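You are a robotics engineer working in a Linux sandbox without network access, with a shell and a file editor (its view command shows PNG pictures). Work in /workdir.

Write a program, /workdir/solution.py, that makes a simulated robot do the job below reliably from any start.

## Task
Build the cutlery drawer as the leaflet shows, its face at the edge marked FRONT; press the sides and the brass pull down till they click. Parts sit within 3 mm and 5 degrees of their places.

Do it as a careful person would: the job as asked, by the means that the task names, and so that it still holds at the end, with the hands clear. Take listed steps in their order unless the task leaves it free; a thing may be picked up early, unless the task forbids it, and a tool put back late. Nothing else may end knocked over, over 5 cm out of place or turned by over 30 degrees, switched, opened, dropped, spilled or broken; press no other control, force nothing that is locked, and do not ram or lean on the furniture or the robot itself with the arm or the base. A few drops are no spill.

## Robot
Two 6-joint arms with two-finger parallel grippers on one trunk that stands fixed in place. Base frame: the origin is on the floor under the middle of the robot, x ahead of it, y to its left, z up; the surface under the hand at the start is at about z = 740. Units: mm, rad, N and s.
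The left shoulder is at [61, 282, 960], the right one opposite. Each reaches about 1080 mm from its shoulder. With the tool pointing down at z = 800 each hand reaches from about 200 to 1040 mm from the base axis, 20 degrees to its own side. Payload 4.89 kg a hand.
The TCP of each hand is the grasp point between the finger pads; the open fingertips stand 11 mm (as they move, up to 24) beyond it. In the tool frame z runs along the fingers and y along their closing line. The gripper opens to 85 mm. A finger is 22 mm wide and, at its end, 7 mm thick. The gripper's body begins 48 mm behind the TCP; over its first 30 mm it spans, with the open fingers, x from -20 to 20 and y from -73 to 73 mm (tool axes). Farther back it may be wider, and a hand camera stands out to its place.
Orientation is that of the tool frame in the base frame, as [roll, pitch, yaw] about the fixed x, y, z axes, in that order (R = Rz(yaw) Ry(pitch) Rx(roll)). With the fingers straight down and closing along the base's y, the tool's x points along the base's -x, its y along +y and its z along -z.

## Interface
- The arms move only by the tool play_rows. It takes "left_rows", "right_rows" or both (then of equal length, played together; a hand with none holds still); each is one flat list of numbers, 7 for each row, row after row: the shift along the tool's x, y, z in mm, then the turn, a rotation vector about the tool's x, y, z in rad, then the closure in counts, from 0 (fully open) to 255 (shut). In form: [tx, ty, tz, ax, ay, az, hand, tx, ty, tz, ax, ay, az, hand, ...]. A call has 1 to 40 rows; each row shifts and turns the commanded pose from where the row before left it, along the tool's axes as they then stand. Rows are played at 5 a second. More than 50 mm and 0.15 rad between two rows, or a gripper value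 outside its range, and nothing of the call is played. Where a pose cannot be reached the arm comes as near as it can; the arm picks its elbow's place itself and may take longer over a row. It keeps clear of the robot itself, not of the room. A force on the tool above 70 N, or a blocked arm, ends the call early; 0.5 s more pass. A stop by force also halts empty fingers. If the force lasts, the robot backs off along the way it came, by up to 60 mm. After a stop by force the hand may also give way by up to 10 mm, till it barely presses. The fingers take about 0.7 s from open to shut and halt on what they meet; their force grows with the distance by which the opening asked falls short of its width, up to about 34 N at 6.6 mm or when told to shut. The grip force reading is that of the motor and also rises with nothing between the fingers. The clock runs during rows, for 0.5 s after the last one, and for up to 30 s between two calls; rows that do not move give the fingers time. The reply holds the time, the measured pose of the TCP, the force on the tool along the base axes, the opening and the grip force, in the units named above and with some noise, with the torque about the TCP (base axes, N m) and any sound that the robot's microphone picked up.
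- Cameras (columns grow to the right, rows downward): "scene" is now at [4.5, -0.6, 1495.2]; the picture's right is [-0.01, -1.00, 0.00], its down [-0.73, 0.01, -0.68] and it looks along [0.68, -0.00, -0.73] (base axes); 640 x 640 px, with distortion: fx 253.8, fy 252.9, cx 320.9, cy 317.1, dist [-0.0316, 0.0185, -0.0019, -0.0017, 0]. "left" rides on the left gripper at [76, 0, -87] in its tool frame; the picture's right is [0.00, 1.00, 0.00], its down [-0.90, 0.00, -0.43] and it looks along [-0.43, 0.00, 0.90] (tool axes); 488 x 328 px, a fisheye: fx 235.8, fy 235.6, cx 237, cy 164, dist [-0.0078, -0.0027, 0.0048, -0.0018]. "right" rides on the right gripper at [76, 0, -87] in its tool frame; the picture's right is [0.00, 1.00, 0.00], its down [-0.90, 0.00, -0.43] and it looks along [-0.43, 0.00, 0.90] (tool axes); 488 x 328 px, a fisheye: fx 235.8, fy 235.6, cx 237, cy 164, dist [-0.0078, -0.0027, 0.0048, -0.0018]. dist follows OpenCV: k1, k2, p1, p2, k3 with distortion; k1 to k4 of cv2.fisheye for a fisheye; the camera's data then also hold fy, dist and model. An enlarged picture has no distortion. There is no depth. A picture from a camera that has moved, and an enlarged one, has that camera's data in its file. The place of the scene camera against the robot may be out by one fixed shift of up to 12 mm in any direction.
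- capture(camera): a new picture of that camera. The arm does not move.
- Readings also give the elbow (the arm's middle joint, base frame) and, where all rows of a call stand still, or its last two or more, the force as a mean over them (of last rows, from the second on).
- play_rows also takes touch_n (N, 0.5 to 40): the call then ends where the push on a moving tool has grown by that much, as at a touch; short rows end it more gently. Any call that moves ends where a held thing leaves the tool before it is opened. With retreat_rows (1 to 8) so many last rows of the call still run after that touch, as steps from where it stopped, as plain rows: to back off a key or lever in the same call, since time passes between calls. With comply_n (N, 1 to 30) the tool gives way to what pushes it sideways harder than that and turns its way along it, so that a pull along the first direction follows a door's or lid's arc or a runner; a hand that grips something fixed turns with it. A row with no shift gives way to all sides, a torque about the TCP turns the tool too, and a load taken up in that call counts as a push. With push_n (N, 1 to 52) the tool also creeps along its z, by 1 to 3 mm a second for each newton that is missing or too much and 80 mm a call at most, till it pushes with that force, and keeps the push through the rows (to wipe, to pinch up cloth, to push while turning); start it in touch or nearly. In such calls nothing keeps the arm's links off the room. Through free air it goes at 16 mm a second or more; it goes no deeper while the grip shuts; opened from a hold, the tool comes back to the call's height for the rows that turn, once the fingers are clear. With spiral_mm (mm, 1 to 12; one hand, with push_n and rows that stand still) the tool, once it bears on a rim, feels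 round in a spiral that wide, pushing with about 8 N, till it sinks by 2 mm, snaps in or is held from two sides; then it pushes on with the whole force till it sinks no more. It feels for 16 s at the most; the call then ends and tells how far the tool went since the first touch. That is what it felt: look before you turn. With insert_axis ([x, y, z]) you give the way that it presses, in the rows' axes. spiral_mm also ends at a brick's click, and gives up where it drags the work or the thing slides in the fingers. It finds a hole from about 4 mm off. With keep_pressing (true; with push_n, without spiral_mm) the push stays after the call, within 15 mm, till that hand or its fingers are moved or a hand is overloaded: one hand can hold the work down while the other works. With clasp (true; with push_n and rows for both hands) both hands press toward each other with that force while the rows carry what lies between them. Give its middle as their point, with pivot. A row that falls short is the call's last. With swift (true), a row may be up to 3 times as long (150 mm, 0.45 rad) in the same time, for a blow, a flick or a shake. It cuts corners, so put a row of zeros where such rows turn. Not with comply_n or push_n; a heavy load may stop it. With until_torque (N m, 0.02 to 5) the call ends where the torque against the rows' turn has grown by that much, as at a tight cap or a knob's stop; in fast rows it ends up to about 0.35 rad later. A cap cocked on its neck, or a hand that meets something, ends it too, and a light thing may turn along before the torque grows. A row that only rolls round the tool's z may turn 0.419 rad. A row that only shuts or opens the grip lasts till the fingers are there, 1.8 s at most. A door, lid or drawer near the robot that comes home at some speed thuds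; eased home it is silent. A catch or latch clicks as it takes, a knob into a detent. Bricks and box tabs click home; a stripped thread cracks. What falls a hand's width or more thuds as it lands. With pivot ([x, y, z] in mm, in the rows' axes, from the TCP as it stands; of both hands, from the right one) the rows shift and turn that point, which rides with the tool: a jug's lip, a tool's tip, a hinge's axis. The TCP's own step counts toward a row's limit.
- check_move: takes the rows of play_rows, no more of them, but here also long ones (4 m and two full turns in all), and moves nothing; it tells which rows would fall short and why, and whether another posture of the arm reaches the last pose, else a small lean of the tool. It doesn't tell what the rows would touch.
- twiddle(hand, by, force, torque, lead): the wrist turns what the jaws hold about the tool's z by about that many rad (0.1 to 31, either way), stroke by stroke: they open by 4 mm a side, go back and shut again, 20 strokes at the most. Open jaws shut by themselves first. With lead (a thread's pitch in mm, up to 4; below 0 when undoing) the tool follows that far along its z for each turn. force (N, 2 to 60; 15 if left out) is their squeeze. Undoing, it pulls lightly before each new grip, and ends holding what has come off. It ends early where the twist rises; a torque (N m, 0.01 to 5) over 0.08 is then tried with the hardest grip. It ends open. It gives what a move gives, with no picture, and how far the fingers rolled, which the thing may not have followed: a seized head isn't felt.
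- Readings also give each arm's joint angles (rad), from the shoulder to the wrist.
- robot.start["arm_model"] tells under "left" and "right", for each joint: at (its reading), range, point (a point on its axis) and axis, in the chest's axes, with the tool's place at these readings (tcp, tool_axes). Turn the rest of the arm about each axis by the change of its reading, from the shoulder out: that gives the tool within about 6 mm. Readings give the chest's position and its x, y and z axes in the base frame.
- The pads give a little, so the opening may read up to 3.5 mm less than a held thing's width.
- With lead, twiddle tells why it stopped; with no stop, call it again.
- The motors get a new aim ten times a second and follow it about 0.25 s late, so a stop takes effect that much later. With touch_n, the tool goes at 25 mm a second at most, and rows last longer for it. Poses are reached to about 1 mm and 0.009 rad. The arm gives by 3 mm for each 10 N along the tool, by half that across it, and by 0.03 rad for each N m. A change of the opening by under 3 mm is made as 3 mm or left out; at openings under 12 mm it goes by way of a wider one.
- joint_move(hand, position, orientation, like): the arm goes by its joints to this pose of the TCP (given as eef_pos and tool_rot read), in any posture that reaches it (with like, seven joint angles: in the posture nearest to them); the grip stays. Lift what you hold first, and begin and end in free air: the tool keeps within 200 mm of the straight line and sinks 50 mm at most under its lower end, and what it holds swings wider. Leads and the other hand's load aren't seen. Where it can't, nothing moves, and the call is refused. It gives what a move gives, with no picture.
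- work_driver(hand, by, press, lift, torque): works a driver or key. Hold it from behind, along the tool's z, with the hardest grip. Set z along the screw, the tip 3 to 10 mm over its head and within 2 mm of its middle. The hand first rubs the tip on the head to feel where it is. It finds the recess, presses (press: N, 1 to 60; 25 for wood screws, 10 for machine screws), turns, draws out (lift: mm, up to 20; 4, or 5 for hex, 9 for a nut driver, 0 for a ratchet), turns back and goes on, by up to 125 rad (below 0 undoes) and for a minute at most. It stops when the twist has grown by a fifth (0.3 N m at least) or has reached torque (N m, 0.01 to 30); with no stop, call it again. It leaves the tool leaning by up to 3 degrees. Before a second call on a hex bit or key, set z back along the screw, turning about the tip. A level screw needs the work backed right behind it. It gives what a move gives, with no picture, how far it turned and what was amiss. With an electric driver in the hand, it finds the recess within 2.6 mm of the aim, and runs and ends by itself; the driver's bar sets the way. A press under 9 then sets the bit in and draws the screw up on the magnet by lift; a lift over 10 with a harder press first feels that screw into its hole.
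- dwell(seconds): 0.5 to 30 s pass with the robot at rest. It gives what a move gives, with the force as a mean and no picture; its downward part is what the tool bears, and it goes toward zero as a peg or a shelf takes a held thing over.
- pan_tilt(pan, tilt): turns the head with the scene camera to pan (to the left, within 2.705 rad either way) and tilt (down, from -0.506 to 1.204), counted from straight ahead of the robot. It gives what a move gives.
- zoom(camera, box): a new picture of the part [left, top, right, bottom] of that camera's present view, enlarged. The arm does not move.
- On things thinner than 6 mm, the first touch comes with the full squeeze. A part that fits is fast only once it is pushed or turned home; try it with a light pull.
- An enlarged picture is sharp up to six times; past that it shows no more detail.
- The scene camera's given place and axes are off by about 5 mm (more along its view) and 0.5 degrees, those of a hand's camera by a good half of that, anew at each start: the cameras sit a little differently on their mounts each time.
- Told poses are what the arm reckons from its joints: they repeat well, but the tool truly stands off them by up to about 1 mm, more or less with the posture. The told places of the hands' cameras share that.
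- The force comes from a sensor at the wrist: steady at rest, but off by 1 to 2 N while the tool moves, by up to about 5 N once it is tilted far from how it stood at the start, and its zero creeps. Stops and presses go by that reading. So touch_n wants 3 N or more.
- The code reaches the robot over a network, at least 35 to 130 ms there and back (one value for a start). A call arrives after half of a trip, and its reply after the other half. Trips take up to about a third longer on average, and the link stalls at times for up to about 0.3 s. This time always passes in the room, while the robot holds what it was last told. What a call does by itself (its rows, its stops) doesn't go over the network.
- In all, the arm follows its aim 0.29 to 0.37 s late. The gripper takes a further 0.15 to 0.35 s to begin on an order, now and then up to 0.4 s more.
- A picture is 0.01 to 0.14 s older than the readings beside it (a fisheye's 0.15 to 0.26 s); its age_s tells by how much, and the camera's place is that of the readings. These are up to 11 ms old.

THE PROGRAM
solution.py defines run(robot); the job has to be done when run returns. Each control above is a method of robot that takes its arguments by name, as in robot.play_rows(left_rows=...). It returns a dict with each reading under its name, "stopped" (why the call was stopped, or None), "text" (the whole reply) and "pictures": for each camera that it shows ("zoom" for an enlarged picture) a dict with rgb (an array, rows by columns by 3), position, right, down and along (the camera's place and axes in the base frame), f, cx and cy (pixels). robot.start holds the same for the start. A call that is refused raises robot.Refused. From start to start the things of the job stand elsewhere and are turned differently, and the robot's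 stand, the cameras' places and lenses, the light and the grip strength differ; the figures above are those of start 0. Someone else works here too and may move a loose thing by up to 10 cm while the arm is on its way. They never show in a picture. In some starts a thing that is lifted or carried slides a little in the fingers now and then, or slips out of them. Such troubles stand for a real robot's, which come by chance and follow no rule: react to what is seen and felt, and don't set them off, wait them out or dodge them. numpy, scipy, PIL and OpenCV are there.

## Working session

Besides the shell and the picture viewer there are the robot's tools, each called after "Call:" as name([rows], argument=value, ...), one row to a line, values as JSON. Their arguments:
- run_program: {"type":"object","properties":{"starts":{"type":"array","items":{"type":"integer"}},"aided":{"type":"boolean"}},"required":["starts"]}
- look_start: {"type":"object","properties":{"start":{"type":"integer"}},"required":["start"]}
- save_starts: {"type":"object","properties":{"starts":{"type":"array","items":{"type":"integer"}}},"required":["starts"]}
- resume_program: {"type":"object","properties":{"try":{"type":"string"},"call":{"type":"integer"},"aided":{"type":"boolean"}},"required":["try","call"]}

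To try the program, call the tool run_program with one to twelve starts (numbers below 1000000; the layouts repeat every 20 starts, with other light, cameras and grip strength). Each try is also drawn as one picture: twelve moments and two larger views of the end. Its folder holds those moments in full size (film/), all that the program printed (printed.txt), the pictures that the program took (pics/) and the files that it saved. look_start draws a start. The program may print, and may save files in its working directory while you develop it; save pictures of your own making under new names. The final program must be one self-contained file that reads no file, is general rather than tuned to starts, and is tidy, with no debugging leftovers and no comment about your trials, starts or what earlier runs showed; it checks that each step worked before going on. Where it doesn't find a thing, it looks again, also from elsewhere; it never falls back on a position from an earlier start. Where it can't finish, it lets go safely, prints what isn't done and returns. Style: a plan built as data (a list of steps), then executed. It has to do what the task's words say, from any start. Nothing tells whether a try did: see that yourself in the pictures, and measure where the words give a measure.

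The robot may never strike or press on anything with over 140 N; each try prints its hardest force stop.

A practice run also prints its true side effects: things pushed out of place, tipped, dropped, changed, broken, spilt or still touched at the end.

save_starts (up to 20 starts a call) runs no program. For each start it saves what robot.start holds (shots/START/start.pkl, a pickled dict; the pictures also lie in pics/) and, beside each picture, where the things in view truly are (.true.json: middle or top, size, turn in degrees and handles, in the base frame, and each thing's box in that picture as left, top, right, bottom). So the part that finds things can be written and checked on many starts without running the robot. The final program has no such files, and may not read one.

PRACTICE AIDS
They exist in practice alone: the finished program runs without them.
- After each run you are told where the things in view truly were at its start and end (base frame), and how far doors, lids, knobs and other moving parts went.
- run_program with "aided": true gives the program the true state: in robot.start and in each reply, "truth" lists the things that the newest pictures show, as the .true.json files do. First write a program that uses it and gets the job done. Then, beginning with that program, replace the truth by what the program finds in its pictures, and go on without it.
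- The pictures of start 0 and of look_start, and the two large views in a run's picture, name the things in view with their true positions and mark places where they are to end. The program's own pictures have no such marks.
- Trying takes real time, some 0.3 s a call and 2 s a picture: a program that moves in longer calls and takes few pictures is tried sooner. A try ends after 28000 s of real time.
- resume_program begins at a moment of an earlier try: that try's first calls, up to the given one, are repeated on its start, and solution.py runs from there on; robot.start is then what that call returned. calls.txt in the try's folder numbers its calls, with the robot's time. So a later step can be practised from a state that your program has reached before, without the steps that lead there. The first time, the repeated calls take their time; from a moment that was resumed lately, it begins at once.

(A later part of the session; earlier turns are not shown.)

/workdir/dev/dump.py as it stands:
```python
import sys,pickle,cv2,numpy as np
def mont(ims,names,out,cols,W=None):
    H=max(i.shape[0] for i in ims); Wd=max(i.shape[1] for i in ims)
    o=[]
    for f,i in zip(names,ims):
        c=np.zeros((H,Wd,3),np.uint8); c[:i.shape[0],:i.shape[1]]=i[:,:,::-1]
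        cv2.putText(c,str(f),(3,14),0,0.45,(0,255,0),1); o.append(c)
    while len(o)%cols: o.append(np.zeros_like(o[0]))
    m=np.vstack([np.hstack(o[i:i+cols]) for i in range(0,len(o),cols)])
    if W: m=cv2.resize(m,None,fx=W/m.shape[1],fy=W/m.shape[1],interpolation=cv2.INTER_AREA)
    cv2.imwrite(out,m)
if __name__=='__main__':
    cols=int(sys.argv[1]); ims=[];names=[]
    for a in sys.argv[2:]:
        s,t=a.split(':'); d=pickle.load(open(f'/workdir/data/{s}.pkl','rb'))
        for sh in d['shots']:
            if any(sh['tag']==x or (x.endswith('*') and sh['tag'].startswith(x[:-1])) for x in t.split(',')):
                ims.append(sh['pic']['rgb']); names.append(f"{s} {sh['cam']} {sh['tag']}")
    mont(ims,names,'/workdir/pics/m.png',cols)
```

Call:
run_program(starts=[280,281,282,283,284,285,286,287,288,289])

```text
start 280: the program ran to its end; ended at 695 s after 218 calls; force stops 0; side effects: none; picture: runs/050_start280/film.png
truly, at the start (base frame, mm): drawer bottom middle [842.0, 29.0, 746.0], turned -90.0 degrees; inner front middle [725.0, -295.0, 784.0], turned -90.0 degrees; drawer back middle [770.0, -295.0, 784.0], turned -90.0 degrees; cross divider middle [620.0, -49.0, 762.0], turned 67.0 degrees; long divider middle [815.0, 310.0, 772.0], turned 0.0 degrees; long divider middle [815.0, 348.0, 772.0], turned 0.0 degrees; long divider middle [815.0, 386.0, 772.0], turned 0.0 degrees; short divider middle [769.0, 424.0, 772.0], turned 0.0 degrees; short divider middle [861.0, 424.0, 772.0], turned 0.0 degrees; drawer face middle [832.0, -295.0, 797.0], turned -90.0 degrees; top till middle [1065.0, -342.0, 751.0], turned -63.0 degrees; left drawer side middle [815.0, 269.0, 779.0], turned -90.0 degrees; right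 drawer side middle [815.0, 225.0, 779.0], turned -90.0 degrees; edge pull middle [960.0, 338.0, 748.0], turned 96.0 degrees
truly, at the end (base frame, mm): drawer bottom middle [716.0, 35.0, 746.0], turned -86.0 degrees; inner front middle [624.0, -294.0, 746.0], turned -94.0 degrees; drawer back middle [770.0, -295.0, 784.0], turned -90.0 degrees; cross divider middle [640.0, 420.0, 762.0], turned 67.0 degrees; long divider middle [815.0, 310.0, 772.0], turned 0.0 degrees; long divider middle [815.0, 348.0, 772.0], turned 0.0 degrees; long divider middle [815.0, 386.0, 772.0], turned 0.0 degrees; short divider middle [769.0, 424.0, 772.0], turned 0.0 degrees; short divider middle [861.0, 424.0, 772.0], turned 0.0 degrees; drawer face middle [832.0, -295.0, 797.0], turned -90.0 degrees; top till middle [1065.0, -342.0, 751.0], turned -63.0 degrees; left drawer side middle [708.0, 158.0, 782.0], turned -86.0 degrees; right drawer side middle [724.0, -87.0, 782.0], turned -86.0 degrees; edge pull middle [960.0, 338.0, 748.0], turned 96.0 degrees
Setback: the inner front slipped out of the right hand.
Setback: no hand can take the inner front to its seat.
Setback: no hand can take the inner front to its seat.
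Setback: no hand can take the inner front to its seat.
Setback: no hand can take the inner front to its seat.
Setback: no hand can take the inner front to its seat.
Setback: no hand can take the inner front to its seat.
Setback: no hand can take the inner front to its seat.
Setback: no hand can take the inner front to its seat.
Setback: no hand can take the inner front to its seat.
Setback: no hand can take the inner front to its seat.
Setback: no hand can take the inner front to its seat.
Given up: no hand can take the inner front to its seat. Not done: building in the inner front, building in the back, building in the cross divider, building in the long divider, building in the long divider, building in the long divider, building in the short divider, building in the short divider, building in the face, building in the pull, building in the till, making sure of the catches.

start 281: the program ran to its end; ended at 1462 s after 855 calls; force stops 0; side effects: none; picture: runs/050_start281/film.png
truly, at the start (base frame, mm): drawer bottom middle [852.0, 54.0, 746.0], turned 90.0 degrees; inner front middle [775.0, -245.0, 784.0], turned -90.0 degrees; drawer back middle [820.0, -245.0, 784.0], turned -90.0 degrees; cross divider middle [660.0, -167.0, 762.0], turned -74.0 degrees; long divider middle [865.0, 360.0, 772.0], turned 0.0 degrees; long divider middle [865.0, 398.0, 772.0], turned 0.0 degrees; long divider middle [865.0, 436.0, 772.0], turned 0.0 degrees; short divider middle [819.0, 474.0, 772.0], turned 0.0 degrees; short divider middle [911.0, 474.0, 772.0], turned 0.0 degrees; drawer face middle [882.0, -245.0, 797.0], turned -90.0 degrees; top till middle [1107.0, -232.0, 751.0], turned 157.0 degrees; left drawer side middle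 [865.0, 319.0, 779.0], turned -90.0 degrees; right drawer side middle [865.0, 275.0, 779.0], turned -90.0 degrees; edge pull middle [1070.0, 344.0, 748.0], turned -2.0 degrees
truly, at the end (base frame, mm): drawer bottom middle [739.0, 64.0, 746.0], turned 93.0 degrees; inner front middle [862.0, 71.0, 786.0], turned 93.0 degrees; drawer back middle [616.0, 56.0, 786.0], turned 93.0 degrees; cross divider middle [681.0, 57.0, 781.0], turned 93.0 degrees; long divider middle [775.0, 6.0, 774.0], turned 4.0 degrees; long divider middle [771.0, 64.0, 774.0], turned 4.0 degrees; long divider middle [768.0, 122.0, 774.0], turned 4.0 degrees; short divider middle [651.0, 18.0, 774.0], turned 2.0 degrees; short divider middle [646.0, 95.0, 774.0], turned 1.0 degrees; drawer face middle [872.0, 71.0, 790.0], turned 93.0 degrees; top till middle [650.0, 66.0, 812.0], turned -87.0 degrees; left drawer side middle [746.0, -64.0, 783.0], turned 93.0 degrees; right drawer side middle [731.0, 190.0, 783.0], turned 93.0 degrees; edge pull middle [894.0, 72.0, 829.0], turned 93.0 degrees
Setback: the back slipped out of the right hand.
Setback: the long divider isn't where it was.
Setback: the till doesn't go home.
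Setback: there was nothing to press on.
Setback: there was nothing to press on.
Setback: the drawer isn't where it was.
Setback: the drawer isn't where it was.
Setback: the drawer isn't where it was.
Setback: the drawer isn't where it was.
Setback: the till doesn't go home.
Setback: the drawer isn't where it was.
Setback: there was nothing to press on.
Setback: there was nothing to press on.
Setback: the drawer isn't where it was.
Given up: the drawer isn't where it was. Not done: building in the till, making sure of the catches.

start 282: the program ran to its end; ended at 769 s after 482 calls; force stops 0; side effects: none; picture: runs/050_start282/film.png
truly, at the start (base frame, mm): drawer bottom middle [630.0, -107.0, 746.0], turned -8.0 degrees; inner front middle [675.0, -445.0, 784.0], turned -90.0 degrees; drawer back middle [720.0, -445.0, 784.0], turned -90.0 degrees; cross divider middle [545.0, -435.0, 762.0], turned 107.0 degrees; long divider middle [765.0, 160.0, 772.0], turned 0.0 degrees; long divider middle [765.0, 198.0, 772.0], turned 0.0 degrees; long divider middle [765.0, 236.0, 772.0], turned 0.0 degrees; short divider middle [719.0, 274.0, 772.0], turned 0.0 degrees; short divider middle [811.0, 274.0, 772.0], turned 0.0 degrees; drawer face middle [782.0, -445.0, 797.0], turned -90.0 degrees; top till middle [1009.0, -401.0, 751.0], turned -19.0 degrees; left drawer side middle [765.0, 119.0, 779.0], turned -90.0 degrees; right drawer side middle [765.0, 75.0, 779.0], turned -90.0 degrees; edge pull middle [863.0, -85.0, 748.0], turned -108.0 degrees
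truly, at the end (base frame, mm): drawer bottom middle [631.0, -107.0, 746.0], turned -8.0 degrees; inner front middle [615.0, -229.0, 786.0], turned -8.0 degrees; drawer back middle [648.0, 15.0, 786.0], turned -8.0 degrees; cross divider middle [639.0, -49.0, 774.0], turned -8.0 degrees; long divider middle [570.0, -131.0, 774.0], turned -98.0 degrees; long divider middle [685.0, -147.0, 774.0], turned -98.0 degrees; long divider middle [627.0, -139.0, 774.0], turned -98.0 degrees; short divider middle [605.0, -12.0, 774.0], turned -98.0 degrees; short divider middle [683.0, -22.0, 774.0], turned -98.0 degrees; drawer face middle [612.0, -239.0, 790.0], turned -8.0 degrees; top till middle [644.0, -19.0, 808.0], turned -8.0 degrees; left drawer side middle [509.0, -90.0, 782.0], turned -8.0 degrees; right drawer side middle [753.0, -123.0, 782.0], turned -8.0 degrees; edge pull middle [609.0, -260.0, 829.0], turned -8.0 degrees
Setback: the till isn't where it was.

start 283: the program ran to its end; ended at 1113 s after 589 calls; force stops 0; side effects: none; picture: runs/050_start283/film.png
truly, at the start (base frame, mm): drawer bottom middle [888.0, -49.0, 746.0], turned 178.0 degrees; inner front middle [775.0, -395.0, 784.0], turned -90.0 degrees; drawer back middle [820.0, -395.0, 784.0], turned -90.0 degrees; cross divider middle [667.0, -134.0, 762.0], turned -117.0 degrees; long divider middle [865.0, 210.0, 772.0], turned 0.0 degrees; long divider middle [865.0, 248.0, 772.0], turned 0.0 degrees; long divider middle [865.0, 286.0, 772.0], turned 0.0 degrees; short divider middle [819.0, 324.0, 772.0], turned 0.0 degrees; short divider middle [911.0, 324.0, 772.0], turned 0.0 degrees; drawer face middle [882.0, -395.0, 797.0], turned -90.0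 degrees; top till middle [1106.0, -342.0, 751.0], turned 36.0 degrees; left drawer side middle [865.0, 169.0, 779.0], turned -90.0 degrees; right drawer side middle [865.0, 125.0, 779.0], turned -90.0 degrees; edge pull middle [861.0, 440.0, 748.0], turned -165.0 degrees
truly, at the end (base frame, mm): drawer bottom middle [739.0, -92.0, 746.0], turned 177.0 degrees; inner front middle [746.0, 31.0, 786.0], turned 177.0 degrees; drawer back middle [732.0, -215.0, 786.0], turned 177.0 degrees; cross divider middle [736.0, -150.0, 774.0], turned 177.0 degrees; long divider middle [799.0, -62.0, 774.0], turned -93.0 degrees; long divider middle [741.0, -60.0, 774.0], turned -93.0 degrees; long divider middle [683.0, -56.0, 774.0], turned -93.0 degrees; short divider middle [773.0, -185.0, 774.0], turned -93.0 degrees; short divider middle [695.0, -180.0, 774.0], turned -93.0 degrees; drawer face middle [747.0, 41.0, 790.0], turned 177.0 degrees; top till middle [733.0, -179.0, 808.0], turned -3.0 degrees; left drawer side middle [862.0, -99.0, 782.0], turned 177.0 degrees; right drawer side middle [616.0, -85.0, 782.0], turned 177.0 degrees; edge pull middle [748.0, 62.0, 830.0], turned 177.0 degrees
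Setback: the pull slipped out of the left hand.

start 284: the program ran to its end; ended at 1031 s after 546 calls; force stops 0; side effects: none; picture: runs/050_start284/film.png
truly, at the start (base frame, mm): drawer bottom middle [834.0, -102.0, 746.0], turned -92.0 degrees; inner front middle [775.0, -445.0, 784.0], turned -90.0 degrees; drawer back middle [820.0, -445.0, 784.0], turned -90.0 degrees; cross divider middle [864.0, -257.0, 762.0], turned -4.0 degrees; long divider middle [865.0, 160.0, 772.0], turned 0.0 degrees; long divider middle [865.0, 198.0, 772.0], turned 0.0 degrees; long divider middle [865.0, 236.0, 772.0], turned 0.0 degrees; short divider middle [819.0, 274.0, 772.0], turned 0.0 degrees; short divider middle [911.0, 274.0, 772.0], turned 0.0 degrees; drawer face middle [936.0, -435.0, 787.0], turned 93.0 degrees; top till middle [1025.0, -521.0, 751.0], turned -87.0 degrees; left drawer side middle [865.0, 119.0, 779.0], turned -90.0 degrees; right drawer side middle [865.0, 75.0, 779.0], turned -90.0 degrees; edge pull middle [873.0, 357.0, 748.0], turned 84.0 degrees
truly, at the end (base frame, mm): drawer bottom middle [737.0, -102.0, 746.0], turned -92.0 degrees; inner front middle [614.0, -96.0, 786.0], turned -92.0 degrees; drawer back middle [860.0, -106.0, 786.0], turned -92.0 degrees; cross divider middle [795.0, -104.0, 774.0], turned -92.0 degrees; long divider middle [708.0, -42.0, 774.0], turned -2.0 degrees; long divider middle [705.0, -100.0, 774.0], turned -2.0 degrees; long divider middle [702.0, -158.0, 774.0], turned -2.0 degrees; short divider middle [830.0, -66.0, 774.0], turned -2.0 degrees; short divider middle [825.0, -144.0, 774.0], turned -3.0 degrees; drawer face middle [604.0, -96.0, 790.0],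 turned -92.0 degrees; top till middle [824.0, -105.0, 808.0], turned -93.0 degrees; left drawer side middle [742.0, 21.0, 782.0], turned -92.0 degrees; right drawer side middle [732.0, -225.0, 782.0], turned -92.0 degrees; edge pull middle [584.0, -95.0, 830.0], turned -92.0 degrees

start 285: the program ran to its end; ended at 863 s after 546 calls; force stops 0; side effects: none; picture: runs/050_start285/film.png
truly, at the start (base frame, mm): drawer bottom middle [804.0, -21.0, 746.0], turned -87.0 degrees; inner front middle [675.0, -345.0, 784.0], turned -90.0 degrees; drawer back middle [720.0, -345.0, 784.0], turned -90.0 degrees; cross divider middle [535.0, -127.0, 762.0], turned 87.0 degrees; long divider middle [765.0, 260.0, 772.0], turned 0.0 degrees; long divider middle [765.0, 298.0, 772.0], turned 0.0 degrees; long divider middle [765.0, 336.0, 772.0], turned 0.0 degrees; short divider middle [719.0, 374.0, 772.0], turned 0.0 degrees; short divider middle [811.0, 374.0, 772.0], turned 0.0 degrees; drawer face middle [782.0, -345.0, 797.0], turned -90.0 degrees; top till middle [935.0, -387.0, 751.0], turned 158.0 degrees; left drawer side middle [765.0, 219.0, 779.0], turned -90.0 degrees; right drawer side middle [765.0, 175.0, 779.0], turned -90.0 degrees; edge pull middle [956.0, 201.0, 748.0], turned 111.0 degrees
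truly, at the end (base frame, mm): drawer bottom middle [710.0, -36.0, 746.0], turned -99.0 degrees; inner front middle [588.0, -16.0, 786.0], turned -99.0 degrees; drawer back middle [832.0, -56.0, 786.0], turned -99.0 degrees; cross divider middle [767.0, -45.0, 774.0], turned -99.0 degrees; long divider middle [687.0, 27.0, 774.0], turned -9.0 degrees; long divider middle [677.0, -31.0, 774.0], turned -9.0 degrees; long divider middle [669.0, -88.0, 774.0], turned -9.0 degrees; short divider middle [806.0, -12.0, 774.0], turned -9.0 degrees; short divider middle [794.0, -89.0, 774.0], turned -9.0 degrees; drawer face middle [579.0, -14.0, 790.0], turned -99.0 degrees; top till middle [797.0, -51.0, 808.0], turned -99.0 degrees; left drawer side middle [730.0, 85.0, 782.0], turned -99.0 degrees; right drawer side middle [690.0, -158.0, 782.0], turned -99.0 degrees; edge pull middle [559.0, -11.0, 830.0], turned -99.0 degrees
Setback: the bottom isn't at its site.

start 286: the program ran to its end; ended at 916 s after 521 calls; force stops 0; side effects: none; picture: runs/050_start286/film.png
truly, at the start (base frame, mm): drawer bottom middle [772.0, -72.0, 746.0], turned -83.0 degrees; inner front middle [675.0, -395.0, 784.0], turned -90.0 degrees; drawer back middle [720.0, -395.0, 784.0], turned -90.0 degrees; cross divider middle [616.0, -174.0, 772.0], turned -145.0 degrees; long divider middle [765.0, 210.0, 772.0], turned 0.0 degrees; long divider middle [765.0, 248.0, 772.0], turned 0.0 degrees; long divider middle [765.0, 286.0, 772.0], turned 0.0 degrees; short divider middle [719.0, 324.0, 772.0], turned 0.0 degrees; short divider middle [811.0, 324.0, 772.0], turned 0.0 degrees; drawer face middle [782.0, -395.0, 797.0], turned -90.0 degrees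; top till middle [941.0, -440.0, 751.0], turned -94.0 degrees; left drawer side middle [765.0, 169.0, 779.0], turned -90.0 degrees; right drawer side middle [765.0, 125.0, 779.0], turned -90.0 degrees; edge pull middle [1011.0, 216.0, 748.0], turned 98.0 degrees
truly, at the end (base frame, mm): drawer bottom middle [693.0, -93.0, 746.0], turned -82.0 degrees; inner front middle [571.0, -111.0, 786.0], turned -82.0 degrees; drawer back middle [815.0, -74.0, 786.0], turned -82.0 degrees; cross divider middle [750.0, -84.0, 774.0], turned -82.0 degrees; long divider middle [652.0, -40.0, 774.0], turned 8.0 degrees; long divider middle [669.0, -154.0, 774.0], turned 9.0 degrees; long divider middle [661.0, -97.0, 774.0], turned 9.0 degrees; short divider middle [776.0, -40.0, 774.0], turned 8.0 degrees; short divider middle [788.0, -118.0, 774.0], turned 9.0 degrees; drawer face middle [561.0, -112.0, 790.0], turned -82.0 degrees; top till middle [780.0, -80.0, 808.0], turned -82.0 degrees; left drawer side middle [675.0, 29.0, 782.0], turned -81.0 degrees; right drawer side middle [711.0, -214.0, 782.0], turned -82.0 degrees; edge pull middle [540.0, -115.0, 829.0], turned -82.0 degrees

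start 287: the program ran to its end; ended at 858 s after 516 calls; force stops 0; side effects: none; picture: runs/050_start287/film.png
truly, at the start (base frame, mm): drawer bottom middle [609.0, 91.0, 746.0], turned -90.0 degrees; inner front middle [625.0, -245.0, 784.0], turned -90.0 degrees; drawer back middle [670.0, -245.0, 784.0], turned -90.0 degrees; cross divider middle [599.0, -78.0, 762.0], turned -169.0 degrees; long divider middle [715.0, 360.0, 772.0], turned 0.0 degrees; long divider middle [715.0, 398.0, 772.0], turned 0.0 degrees; long divider middle [715.0, 436.0, 772.0], turned 0.0 degrees; short divider middle [669.0, 474.0, 772.0], turned 0.0 degrees; short divider middle [761.0, 474.0, 772.0], turned 0.0 degrees; drawer face middle [732.0, -245.0, 797.0], turned -90.0 degrees; top till middle [832.0, -288.0, 751.0], turned 90.0 degrees; left drawer side middle [715.0, 319.0, 779.0], turned -90.0 degrees; right drawer side middle [715.0, 275.0, 779.0], turned -90.0 degrees; edge pull middle [838.0, 11.0, 748.0], turned 152.0 degrees
truly, at the end (base frame, mm): drawer bottom middle [611.0, 73.0, 746.0], turned -90.0 degrees; inner front middle [487.0, 73.0, 786.0], turned -90.0 degrees; drawer back middle [734.0, 74.0, 786.0], turned -90.0 degrees; cross divider middle [669.0, 73.0, 774.0], turned -90.0 degrees; long divider middle [578.0, 131.0, 774.0], turned 0.0 degrees; long divider middle [578.0, 73.0, 774.0], turned 0.0 degrees; long divider middle [578.0, 15.0, 774.0], turned 0.0 degrees; short divider middle [702.0, 112.0, 774.0], turned 1.0 degrees; short divider middle [702.0, 34.0, 774.0], turned 0.0 degrees; drawer face middle [477.0, 73.0, 790.0], turned -90.0 degrees; top till middle [698.0, 73.0, 808.0], turned 90.0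 degrees; left drawer side middle [610.0, 196.0, 782.0], turned -90.0 degrees; right drawer side middle [611.0, -50.0, 782.0], turned -90.0 degrees; edge pull middle [457.0, 73.0, 830.0], turned -90.0 degrees

start 288: the program ran to its end; ended at 1186 s after 711 calls; force stops 0; side effects: none; picture: runs/050_start288/film.png
truly, at the start (base frame, mm): drawer bottom middle [694.0, -77.0, 746.0], turned 99.0 degrees; inner front middle [725.0, -395.0, 784.0], turned -90.0 degrees; drawer back middle [770.0, -395.0, 784.0], turned -90.0 degrees; cross divider middle [726.0, -234.0, 762.0], turned -179.0 degrees; long divider middle [815.0, 210.0, 772.0], turned 0.0 degrees; long divider middle [815.0, 248.0, 772.0], turned 0.0 degrees; long divider middle [815.0, 286.0, 772.0], turned 0.0 degrees; short divider middle [769.0, 324.0, 772.0], turned 0.0 degrees; short divider middle [861.0, 324.0, 772.0], turned 0.0 degrees; drawer face middle [898.0, -395.0, 787.0], turned 87.0 degrees; top till middle [1068.0, -407.0, 751.0], turned 96.0 degrees; left drawer side middle [815.0, 169.0, 779.0], turned -90.0 degrees; right drawer side middle [815.0, 125.0, 779.0], turned -90.0 degrees; edge pull middle [920.0, -75.0, 748.0], turned -153.0 degrees
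truly, at the end (base frame, mm): drawer bottom middle [709.0, -97.0, 746.0], turned 99.0 degrees; inner front middle [831.0, -78.0, 786.0], turned 99.0 degrees; drawer back middle [587.0, -115.0, 786.0], turned 98.0 degrees; cross divider middle [652.0, -105.0, 774.0], turned 99.0 degrees; long divider middle [750.0, -149.0, 774.0], turned 9.0 degrees; long divider middle [733.0, -34.0, 774.0], turned 9.0 degrees; long divider middle [742.0, -92.0, 774.0], turned 9.0 degrees; short divider middle [626.0, -148.0, 774.0], turned 9.0 degrees; short divider middle [614.0, -71.0, 774.0], turned 9.0 degrees; drawer face middle [842.0, -77.0, 790.0], turned 99.0 degrees; top till middle [623.0, -109.0, 808.0], turned 99.0 degrees; left drawer side middle [727.0, -218.0, 782.0], turned 98.0 degrees; right drawer side middle [691.0, 25.0, 782.0], turned 99.0 degrees; edge pull middle [862.0, -74.0, 829.0], turned 99.0 degrees

start 289: the program ran to its end; ended at 897 s after 522 calls; force stops 0; side effects: none; picture: runs/050_start289/film.png
truly, at the start (base frame, mm): drawer bottom middle [689.0, 104.0, 746.0], turned -94.0 degrees; inner front middle [625.0, -245.0, 784.0], turned -90.0 degrees; drawer back middle [670.0, -245.0, 784.0], turned -90.0 degrees; cross divider middle [692.0, 50.0, 774.0], turned 167.0 degrees; long divider middle [715.0, 360.0, 772.0], turned 0.0 degrees; long divider middle [715.0, 398.0, 772.0], turned 0.0 degrees; long divider middle [715.0, 436.0, 772.0], turned 0.0 degrees; short divider middle [669.0, 474.0, 772.0], turned 0.0 degrees; short divider middle [761.0, 474.0, 772.0], turned 0.0 degrees; drawer face middle [732.0, -245.0, 797.0], turned -90.0 degrees; top till middle [891.0, -259.0, 751.0], turned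 -109.0 degrees; left drawer side middle [715.0, 319.0, 779.0], turned -90.0 degrees; right drawer side middle [715.0, 275.0, 779.0], turned -90.0 degrees; edge pull middle [1008.0, 349.0, 748.0], turned 148.0 degrees
truly, at the end (base frame, mm): drawer bottom middle [664.0, 68.0, 746.0], turned -89.0 degrees; inner front middle [541.0, 65.0, 786.0], turned -89.0 degrees; drawer back middle [787.0, 71.0, 786.0], turned -89.0 degrees; cross divider middle [722.0, 70.0, 774.0], turned -89.0 degrees; long divider middle [629.0, 125.0, 774.0], turned 2.0 degrees; long divider middle [631.0, 67.0, 774.0], turned 2.0 degrees; long divider middle [633.0, 9.0, 774.0], turned 2.0 degrees; short divider middle [753.0, 109.0, 774.0], turned 2.0 degrees; short divider middle [755.0, 31.0, 774.0], turned 2.0 degrees; drawer face middle [531.0, 65.0, 790.0], turned -89.0 degrees; top till middle [752.0, 70.0, 808.0], turned -88.0 degrees; left drawer side middle [661.0, 191.0, 782.0], turned -89.0 degrees; right drawer side middle [667.0, -55.0, 782.0], turned -88.0 degrees; edge pull middle [510.0, 65.0, 830.0], turned -89.0 degrees
```

```bash
cd /workdir; md5sum solution.py; cat dev/replay.py; cat dev/hooks.py dev/hooks2.py; cat dev/x_a.py; cat dev/snap.py
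```

```text
3d1dfc5a82aa3c480a3bb178e36f78f4  solution.py
# replay of find_parts on the pictures that a run saved
exec(open('/workdir/dev/common.py').read())
import json,os
from PIL import Image
def run_pics(run,mounts,count):
    out=[]
    for f in sorted(glob.glob(f'/workdir/runs/{run}/pics/*.json'))[3:3+count]:
        data=json.load(open(f)); data['rgb']=np.array(Image.open(f[:-5]+'.png').convert('RGB'))
        cam=f.split('_')[-1][:-5]; cam='scene' if cam=='zoom' else cam
        p=Picture(data,Estimate(mounts[cam],SCENE_DRIFT),Boxes()); p.cam=cam
        if cam!='scene': p.arms=gripper_boxes(85).at(p.told@inverse(CAMERA_MOUNT))
        out.append(p)
    return out
def replay(run,verbose=False):
    s,w,arms=load_state(run,1); pics=run_pics(run,s['mounts'],14)
    for p in w.parts[1:]: p.pose=None
    w.racks=Boxes()
    class C: world=w
    globals()['sweep']=lambda cell: iter([p for p in pics[12:] if p.cam!='scene'])
    acc=accept
    def accept2(part,f,least):
        r=acc(part,f,least)
        if verbose and f: print('  ',part.name,least,round(f.score,2),round(getattr(f,'merit',0)),f.pose[:3,3].round(),r)
        return r
    globals()['accept']=accept2
    t=time.process_time(); find_parts(C,pics[1:6]+pics[6:12][::3]); map_racks(w,pics[1:6]); globals()['accept']=acc
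    truth=true_parts(load(20+int(run.split('start')[1])%20)['truth']); bad=[]
    for p in w.parts[1:]:
        e=None if p.pose is None else min(np.linalg.norm(p.pose[:3,3]-P[:3,3]) for n,P,_ in truth if n==p.name)
        if e is None or e>4: bad.append((p.name,e and round(e)))
    print(run,f'cpu {time.process_time()-t:.0f}','racked',sum(w.racked(p) for p in w.loose),bad,flush=True)
if __name__=='__main__':
    for r in sys.argv[1:]: replay(r,len(sys.argv)==2)
# ---- development hooks (never part of the final program) ----
import time, pickle, traceback
np.set_printoptions(precision=2, suppress=True, linewidth=200)
K6 = np.array([1, 1, 1, 1e3, 1e3, 1e3])
NAMES={'drawer bottom':'bottom','drawer back':'back','drawer face':'face','top till':'till','left drawer side':'left side','right drawer side':'right side','edge pull':'pull'}
LOG = open("log.txt", "w")
def log(*a):
    print(*a, file=LOG, flush=True)
def true_parts(truth):
    out=[]
    for t in truth:
        n=NAMES.get(t['name'],t['name'])
        if n not in SHAPES: continue
        P=shift(*t['centre'])@spin(Z,np.radians(t['yaw']))
        if 'side' in n: P=P@spin(Z,np.pi/2)@shift(z=4.5)
        if n=='face': P=P@shift(y=-11.5,z=0.5)
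        if n=='cross divider' and t.get('tilt',0)>60: P=P@spin(X,np.pi/2)
        out.append((n,P,t))
    return out
def err(part, truth):
    es=[difference(part.pose@S,P) for n,P,t in true_parts(truth) if n==part.name for S in (part.shape.symmetries if part.name!='bottom' else [np.eye(4)])]
    return min(es,key=lambda e:np.linalg.norm(e[:3])+50*np.linalg.norm(e[3:])) if es else None
# ---- tracing ----
CELL = []
def _truth(): return CELL[0].link.readings.get('truth') or []
def _now(): return '%.0f' % CELL[0].link.readings['time_s']
CALLS=[0]
_call = Link.call
def _call2(self, control, **a):
    CALLS[0] += 1
    r = _call(self, control, **a)
    h = r['text'].partition('heard:')[2].strip()
    if h or (r['stopped'] and 'as was asked' not in r['stopped']): log('   call', CALLS[0], control, '|', (r['stopped'] or '')[:90], '| heard', h)
    return r
Link.call = _call2
_init = Cell.__init__
def _init2(self, *a):
    _init(self, *a); CELL.append(self)
Cell.__init__ = _init2
SHOTS = []
_pic = Cell.picture
def _pic2(self, data, camera):
    p = _pic(self, data, camera); p.data, p.cam, p.n = data, camera, CALLS[0]; return p
Cell.picture = _pic2
def trace(name, after=None):
    f = globals()[name]
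    @__import__('functools').wraps(f)
    def g(*a, **k):
        log(f'[{_now()}s #{CALLS[0]} cpu{time.process_time():.0f}]', name, *[getattr(x, 'name', None) or getattr(x, 'part', None) or getattr(x, 'side', '') for x in a if not isinstance(x,(Cell,World))])
        r = f(*a, **k)
        if after: after(r, *a)
        return r
    globals()[name] = g
def _e(part):
    e = err(part, _truth()) if part.pose is not None else None
    return None if e is None else (e * K6).round(1)
def _snap(tag, world, part, pictures):
    pickle.dump(dict(tag=tag, part=world.parts.index(part), last=part.last_pose, truth=_truth(), pics=[(p.data, p.cam, p.mount.pose, (p.arms.centres, p.arms.axes, p.arms.halves)) for p in pictures],
        parts=[(p.name, p.pose, p.seat) for p in world.parts + [world.leaflet]], racks=(world.racks.centres, world.racks.axes, world.racks.halves), table=world.table, tools=[a.pose for a in CELL[0].arms]), open(f'snap_{CALLS[0]:03d}_{tag}.pkl', 'wb'))
_confirm = confirm
def confirm(world, part, pictures, least, earlier=()):
    b = part.pose; _snap('confirm', world, part, [*earlier, *pictures])
    _confirm(world, part, pictures, least, earlier)
    log('   confirm', (difference(part.pose, b) * K6).round(1), 'err', _e(part))
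_mp = measure_part
def measure_part(world, part, pictures, pivot, searches, drawer):
    b = part.pose; _snap('measure', world, part, pictures)
    r = _mp(world, part, pictures, pivot, searches, drawer)
    e = err(world.bottom, _truth())
    log('   part %.2f' % r, (difference(part.pose, b) * K6).round(1), 'err', _e(part), *(['drawer', (difference(world.bottom.pose, LASTB[0]) * K6).round(1)[[0,1,5]], 'err', None if e is None else e[:3].round(1)] if drawer else []))
    return r
_sa = search_around
def search_around(world, part, pictures, near, before):
    keep, part.last_pose = part.last_pose, near; _snap('find', world, part, pictures); part.last_pose = keep
    r = _sa(world, part, pictures, near, before)
    if r: log('   at', r.pose[:3,3], 'up', r.pose[2,:3], 'err', _e(Part(part.name, r.pose)))
    return r
LASTB=[None]
_md = measure_drawer
def measure_drawer(world, pictures, *a):
    LASTB[0] = world.bottom.pose
    return _md(world, pictures, *a)
for _n in ('survey', 'prepare', 'build_in', 'find', 'look_for', 'pick', 'set_down', 'insert', 'press', 'inspect', 'drag', 'hand_over', 'get_clear', 'park', 'secure'):
    if _n in globals(): trace(_n)
def _state(cell):
    w = cell.world
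    return dict(parts=[(p.pose, p.seat, p.last_pose) for p in w.parts + [w.leaflet]], racks=(w.racks.centres, w.racks.axes, w.racks.halves), table=w.table,
        mounts={k: m.pose for k, m in cell.mounts.items()}, closures=[a.closure for a in cell.arms], aims=[a.aim for a in cell.arms], start=START[0])
START = []
_persist = persist
def persist(cell, action, *a):
    index = next((i for i, p in enumerate(PLAN) if p[1] is action and p[2:] == a), len(PLAN))
    log(f'STEP {index} #{CALLS[0]}', a[0].part if a else '')
    pickle.dump(dict(_state(cell), index=index, calls=CALLS[0]), open(f'state_{index:02d}.pkl', 'wb'))
    return _persist(cell, action, *a)
PLAN = [(n, globals()[f.__name__], *a) for n, f, *a in PLAN]
RESUME, STOP_AT, LOST = None, None, None
_run0 = run
def _run(robot):
    if not RESUME:
        START.append({k: v for k, v in robot.start.items() if k != 'truth'})
        return _run0(robot)
    s = pickle.load(open(f'/workdir/runs/{RESUME[0]}/state_{RESUME[1]:02d}.pkl', 'rb')); START.append(s['start'])
    now = dict(robot.start); robot.start = {**s['start'], **now, 'pictures': s['start']['pictures'], 'arm_model': s['start']['arm_model']}
    cell = Cell(robot, [st.part for st in ASSEMBLY]); w = cell.world; CALLS[0] = s['calls']
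    for p, v in zip(w.parts + [w.leaflet], s['parts']): p.pose, p.seat, p.last_pose = v
    w.racks, w.table = Boxes(*s['racks']), s['table']
    for k, m in cell.mounts.items(): m.pose = m.prior = s['mounts'][k]
    cell.link.latched = sum(bool(p.shape.catches) for p in w.built)
    for a, c, aim in zip(cell.arms, s['closures'], s['aims']): a.closure, a.aim = c, aim
    if LOST:
        CALLS[0] = LOST[0]; p = w.next_part(LOST[1]); p.pose = shift(*LOST[2]); p.lose(); w.drawer_doubted = len(LOST) > 3
        for a in cell.arms: a.aim, a.closure = a.pose, int(round(255 * (1 - min(a.opening / 85, 1))))
        get_clear(cell)
    for _, action, *a in PLAN[s['index']:STOP_AT]:
        if persist(cell, action, *a): break
def run(robot):
    try:
        _run(robot)
    except Exception:
        log(traceback.format_exc()); print('EXC', traceback.format_exc()[-300:])
    log('end', _now(), CALLS[0], 'cpu', time.process_time())
RESUME=('044_start55',12); STOP_AT=13; LOST=(476,'face',(900,-235,800),1); ATTEMPTS=3
exec(open('/workdir/dev/common.py').read())
@lru_cache(maxsize=2)
def first_pics(run):
    try: s=pickle.load(open(sorted(glob.glob(f'/workdir/runs/{run}/state_*.pkl'))[0],'rb'))['start']
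    except Exception: return {}
    link=FakeLink(s); arms=joined(Arm(link,h).boxes(JOINT_CAPS) for h in HANDS)
    return {c:Picture(s['pictures'][c],Estimate(np.eye(4),SCENE_DRIFT),arms) for c in s['pictures']}
def load_snap(path):
    if not path.startswith('/'):
        r,n=path.split(':'); path=glob.glob(f'/workdir/runs/{r}/snap_{int(n):03d}_*.pkl')[0]
    d=pickle.load(open(path,'rb'))
    w=World([s.part for s in ASSEMBLY])
    for p,(n,pose,seat_) in zip(w.parts+[w.leaflet],d['parts']): p.name,p.pose,p.seat=n,pose,seat_
    w.racks=Boxes(*d['racks']); w.table=d['table']
    pics=[]; first=first_pics(path.split('/')[3])
    for data,c,m,a in d['pics']:
        p=Picture(data,Estimate(m,SCENE_DRIFT),Boxes(*a),first.get(c)); p.cam=c; p.drifts=c=='scene'; pics.append(p)
    w.parts[d['part']].last_pose=d['last'] if len(w.racks) else None
    return d,w,w.parts[d['part']],pics
def overlay(w,part,p,up=1,drawer=True):
    S=[Sighting(p,part.shape,Estimate(part.pose,RESTING),w.solids(without=[part]).grown(.5))] if part.pose is not None else []
    if drawer: S.append(Sighting(p,w.drawer(),Estimate(w.bottom.pose,RESTING),w.solids(without=w.built).grown(3)))
    return draw(S,up)
```

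View /workdir/runs/050_start280/film.png

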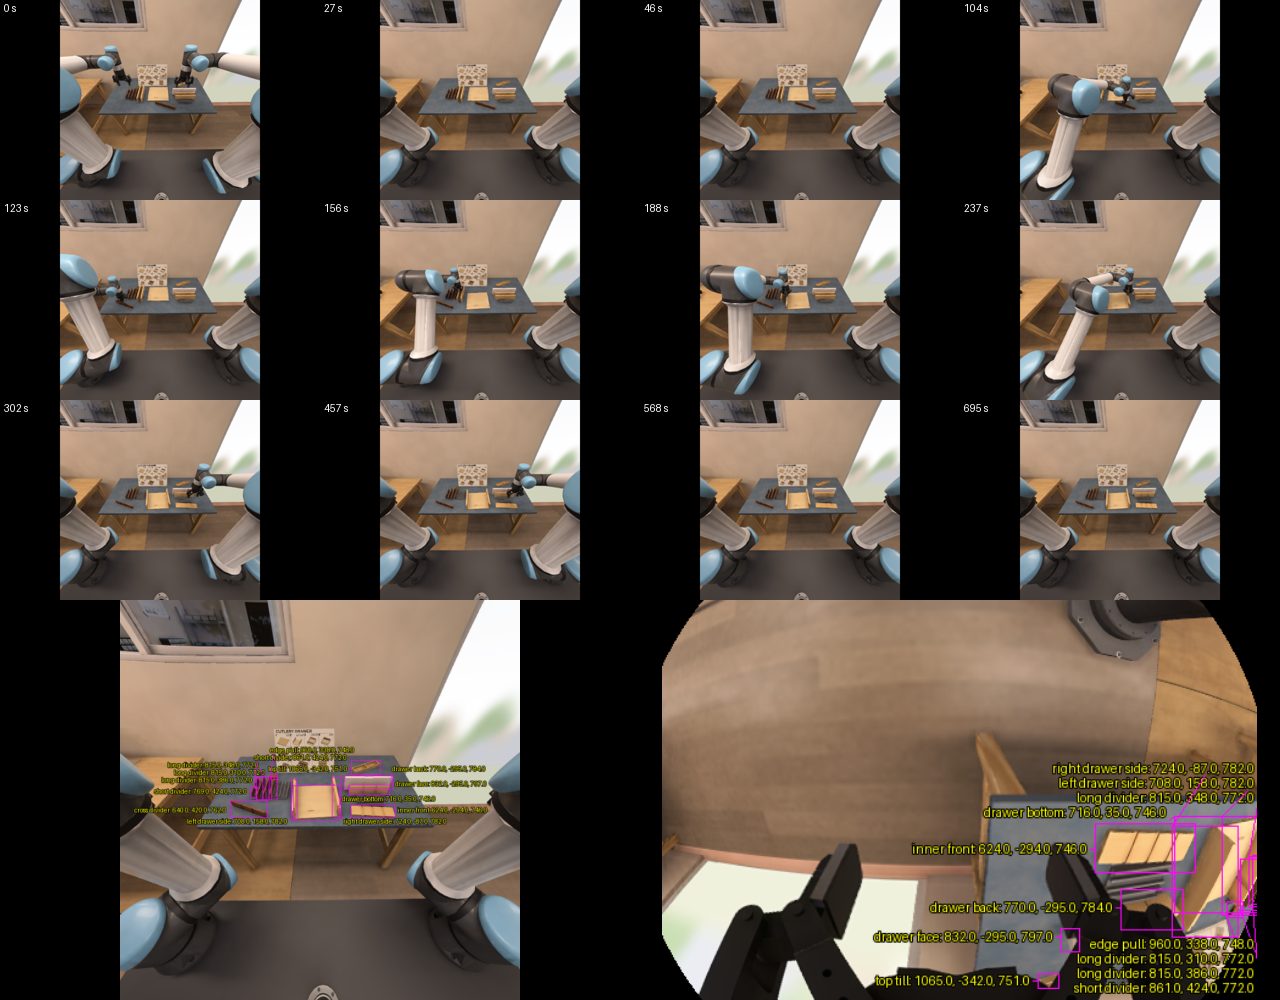

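View /workdir/runs/050_start281/film.png

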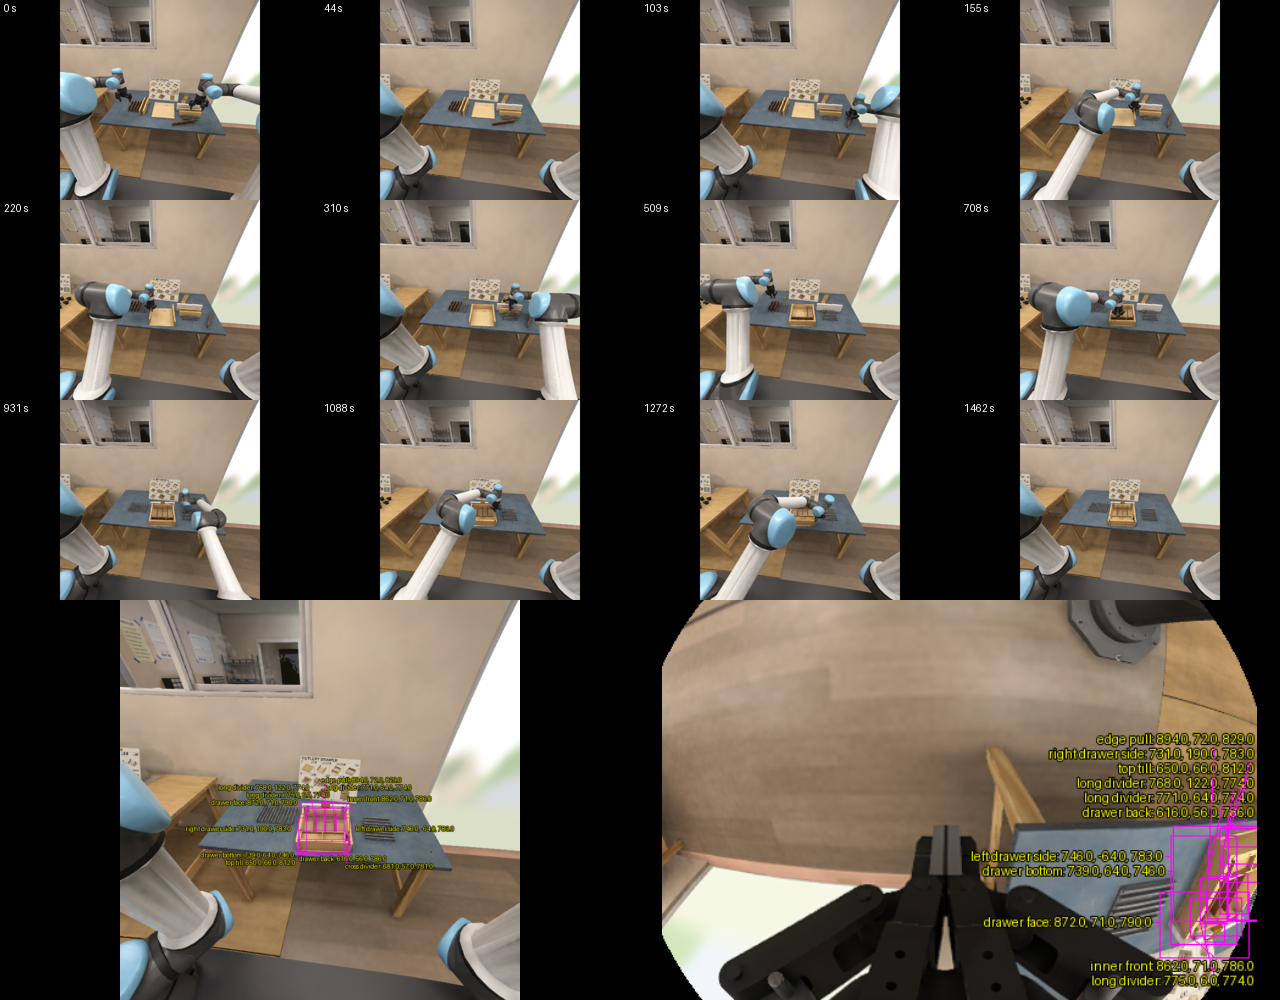

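```bash
cd /workdir; export OMP_NUM_THREADS=1 OPENBLAS_NUM_THREADS=1; cat dev/common.py | head -70; cat dev/t_hand.py; ls runs/050_start280/pics | grep png | tail -50 | tr '\n' ' '
```

```text
import sys,pickle,glob,time,cv2,numpy as np
sys.path.insert(0,'/workdir/dev')
for f in sorted(glob.glob('/workdir/src/[0-9]*.py')): exec(compile(open(f).read(),f,'exec'))
from dump import mont
def log(*a): pass
NAMES={'drawer bottom':'bottom','drawer back':'back','drawer face':'face','top till':'till','left drawer side':'left side','right drawer side':'right side','edge pull':'pull'}
def true_parts(truth):
    out=[]
    for t in truth:
        n=NAMES.get(t['name'],t['name'])
        if n not in SHAPES: continue
        P=shift(*t['centre'])@spin(Z,np.radians(t['yaw']))
        if 'side' in n: P=P@spin(Z,np.pi/2)@shift(z=4.5)
        if n=='face': P=P@shift(y=-11.5,z=0.5)
        if n.endswith('divider'): P[2,3]=round(P[2,3]-0.5)+0.5 if abs(P[2,3]-746)>1 else P[2,3]
        if n.endswith('divider') and abs(t['foot_top_z'][1]-t['foot_top_z'][0]-45)<0.6: P[2,3]=t['foot_top_z'][0]+22.5
        if n=='cross divider' and t.get('tilt',0)>60: P=P@spin(X,np.pi/2)
        out.append((n,P,t))
    return out
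def load(s): return pickle.load(open(f'/workdir/data/{s}.pkl','rb'))
def draw(sightings,up=1,img=None):
    pic=sightings[0].picture
    im=cv2.resize(np.ascontiguousarray(pic.rgb),None,fx=up,fy=up,interpolation=cv2.INTER_CUBIC) if img is None else img
    for s in sightings:
        e,sup=s.support()
        for p,v in zip(s.picture.project(e.points),sup):
            cv2.circle(im,tuple(np.round(((p+0.5)*up-0.5)*16).astype(int)),12,(int(255*(1-v)),int(255*v),0),-1,cv2.LINE_AA,4)
    return im
def sumboxes(l):
    o=Boxes()
    for b in l: o=o+b
    return o
def pics_of(d,mounts):
    out=[]
    for sh in d['shots']:
        g=sumboxes([gripper_boxes(85).grown(1).at(sh['tools'][h]) for h in HANDS])
        p=Picture(sh['pic'],mounts[sh['cam']],g); p.tag=sh['tag']; p.cam=sh['cam']; out.append(p)
    return out
def new_mounts():
    m={h:Estimate(np.eye(4),[1.8,1.8,4.5,.004,.004,.004]) for h in HANDS}
    m['scene']=Estimate(np.eye(4),[10,10,12,.01,.01,.01]); return m
def calibrated(s):
    d=load(s); m=new_mounts(); pics=pics_of(d,m); parts=true_parts(d['truth'])
    B=[P for n,P,t in parts if n=='bottom'][0]
    others=sumboxes([SHAPES[n].boxes.grown(3).at(P) for n,P,t in parts if n!='bottom'])
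    e=Estimate(B,[10,10,0.3,.001,.001,.05])
    S=[Sighting(p,SHAPES['bottom'],e,others) for p in pics if p.tag.startswith('bottom')]
    fit(S,[e,m['left'],m['right']],(8,4,2,1))
    S=[Sighting(p,SHAPES['bottom'],e,others) for p in pics if p.tag.startswith('tile')]
    fit(S,[m['scene']],(30,15,8,4,2,1))
    parts=[(n,e.pose if n=='bottom' else P,t) for n,P,t in parts]
    return d,m,pics,parts
K6=np.array([1,1,1,1e3,1e3,1e3])
np.set_printoptions(precision=2,suppress=True,linewidth=200)
class FakeLink:
    def __init__(s,start): s.readings=dict(start)
def true_world(s):
    d=load(s); link=FakeLink(d['start']); arms=[Arm(link,h) for h in HANDS]
    w=World([st.part for st in ASSEMBLY])
    for n,P,t in true_parts(d['truth']):
        p=[p for p in w.parts if p.name==n and p.pose is None][0]; p.pose=P
    X0,Y0=[p.pose[:2,3]-(0,220) for p in w.parts if p.name=='right side'][0]
    w.leaflet.pose=shift(X0+192,Y0+55,TABLE+6)@spin(Z,-np.pi/2)@spin(X,-0.62)@shift(z=152.5)
    import os
    if os.path.exists('/workdir/data/leaf.pkl'): w.leaflet.pose=pickle.load(open('/workdir/data/leaf.pkl','rb'))[s]
    w.racks=Boxes.spans((X0-66,X0+66,Y0+205,Y0+431,740,762),(X0-150,X0+24,Y0-366,Y0-234,740,762))
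    w.table=np.array([[X0-275,Y0-650],[X0+450,Y0+650]])
    return d,arms,w
def load_state(run,index):
    s=pickle.load(open(f'/workdir/runs/{run}/state_{index:02d}.pkl','rb'))
exec(open('/workdir/dev/snap.py').read())
run,call=sys.argv[1].split(':')
s,w0,arms=load_state(run,int(sys.argv[2]))
d,w,part,pics=load_snap(sys.argv[1])
print(part.name,part.pose)
step=[st for st in ASSEMBLY if st.part==part.name][0]
goal=w.bottom.pose@step.seat
t=time.time(); h=plan_handover(arms,w,part,goal); print(time.time()-t)
g,m,tk=h
print(g.arm.side,'\n',g.grasp.tool,'\n',tk.arm.side,'\n',tk.grasp.tool,'\n',m)
for hold in (g,tk):
    for back in (0,110):
        P=m@hold.grasp.tool@shift(z=-back); po=hold.arm.posture(P)
        print(hold.arm.side,back,P[:3,3],'z',P[:3,2],'x',P[:3,0],'spare',po.spare,'turn',po.turn,'\n',po.links)
for side in HANDS: print(s['start']['arm_model'][side]['range'], s['start']['arm_model'][side]['at'])
118_left.png 119_zoom.png 122_left.png 125_left.png 133_left.png 134_zoom.png 137_left.png 138_zoom.png 155_left.png 156_zoom.png 163_right.png 165_right.png 174_right.png 175_zoom.png 176_zoom.png 179_right.png 180_zoom.png 181_zoom.png 186_left.png 189_right.png 190_zoom.png 191_zoom.png 194_right.png 195_zoom.png 196_zoom.png 201_left.png 204_right.png 205_zoom.png 206_zoom.png 209_right.png 210_zoom.png 211_zoom.png 216_left.png 219_right.png 220_zoom.png 221_zoom.png 224_right.png 225_zoom.png 226_zoom.png 232_left.png 235_right.png 236_zoom.png 237_zoom.png 240_right.png 241_zoom.png 242_zoom.png 248_left.png 252_right.png 253_zoom.png 254_zoom.png 
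```

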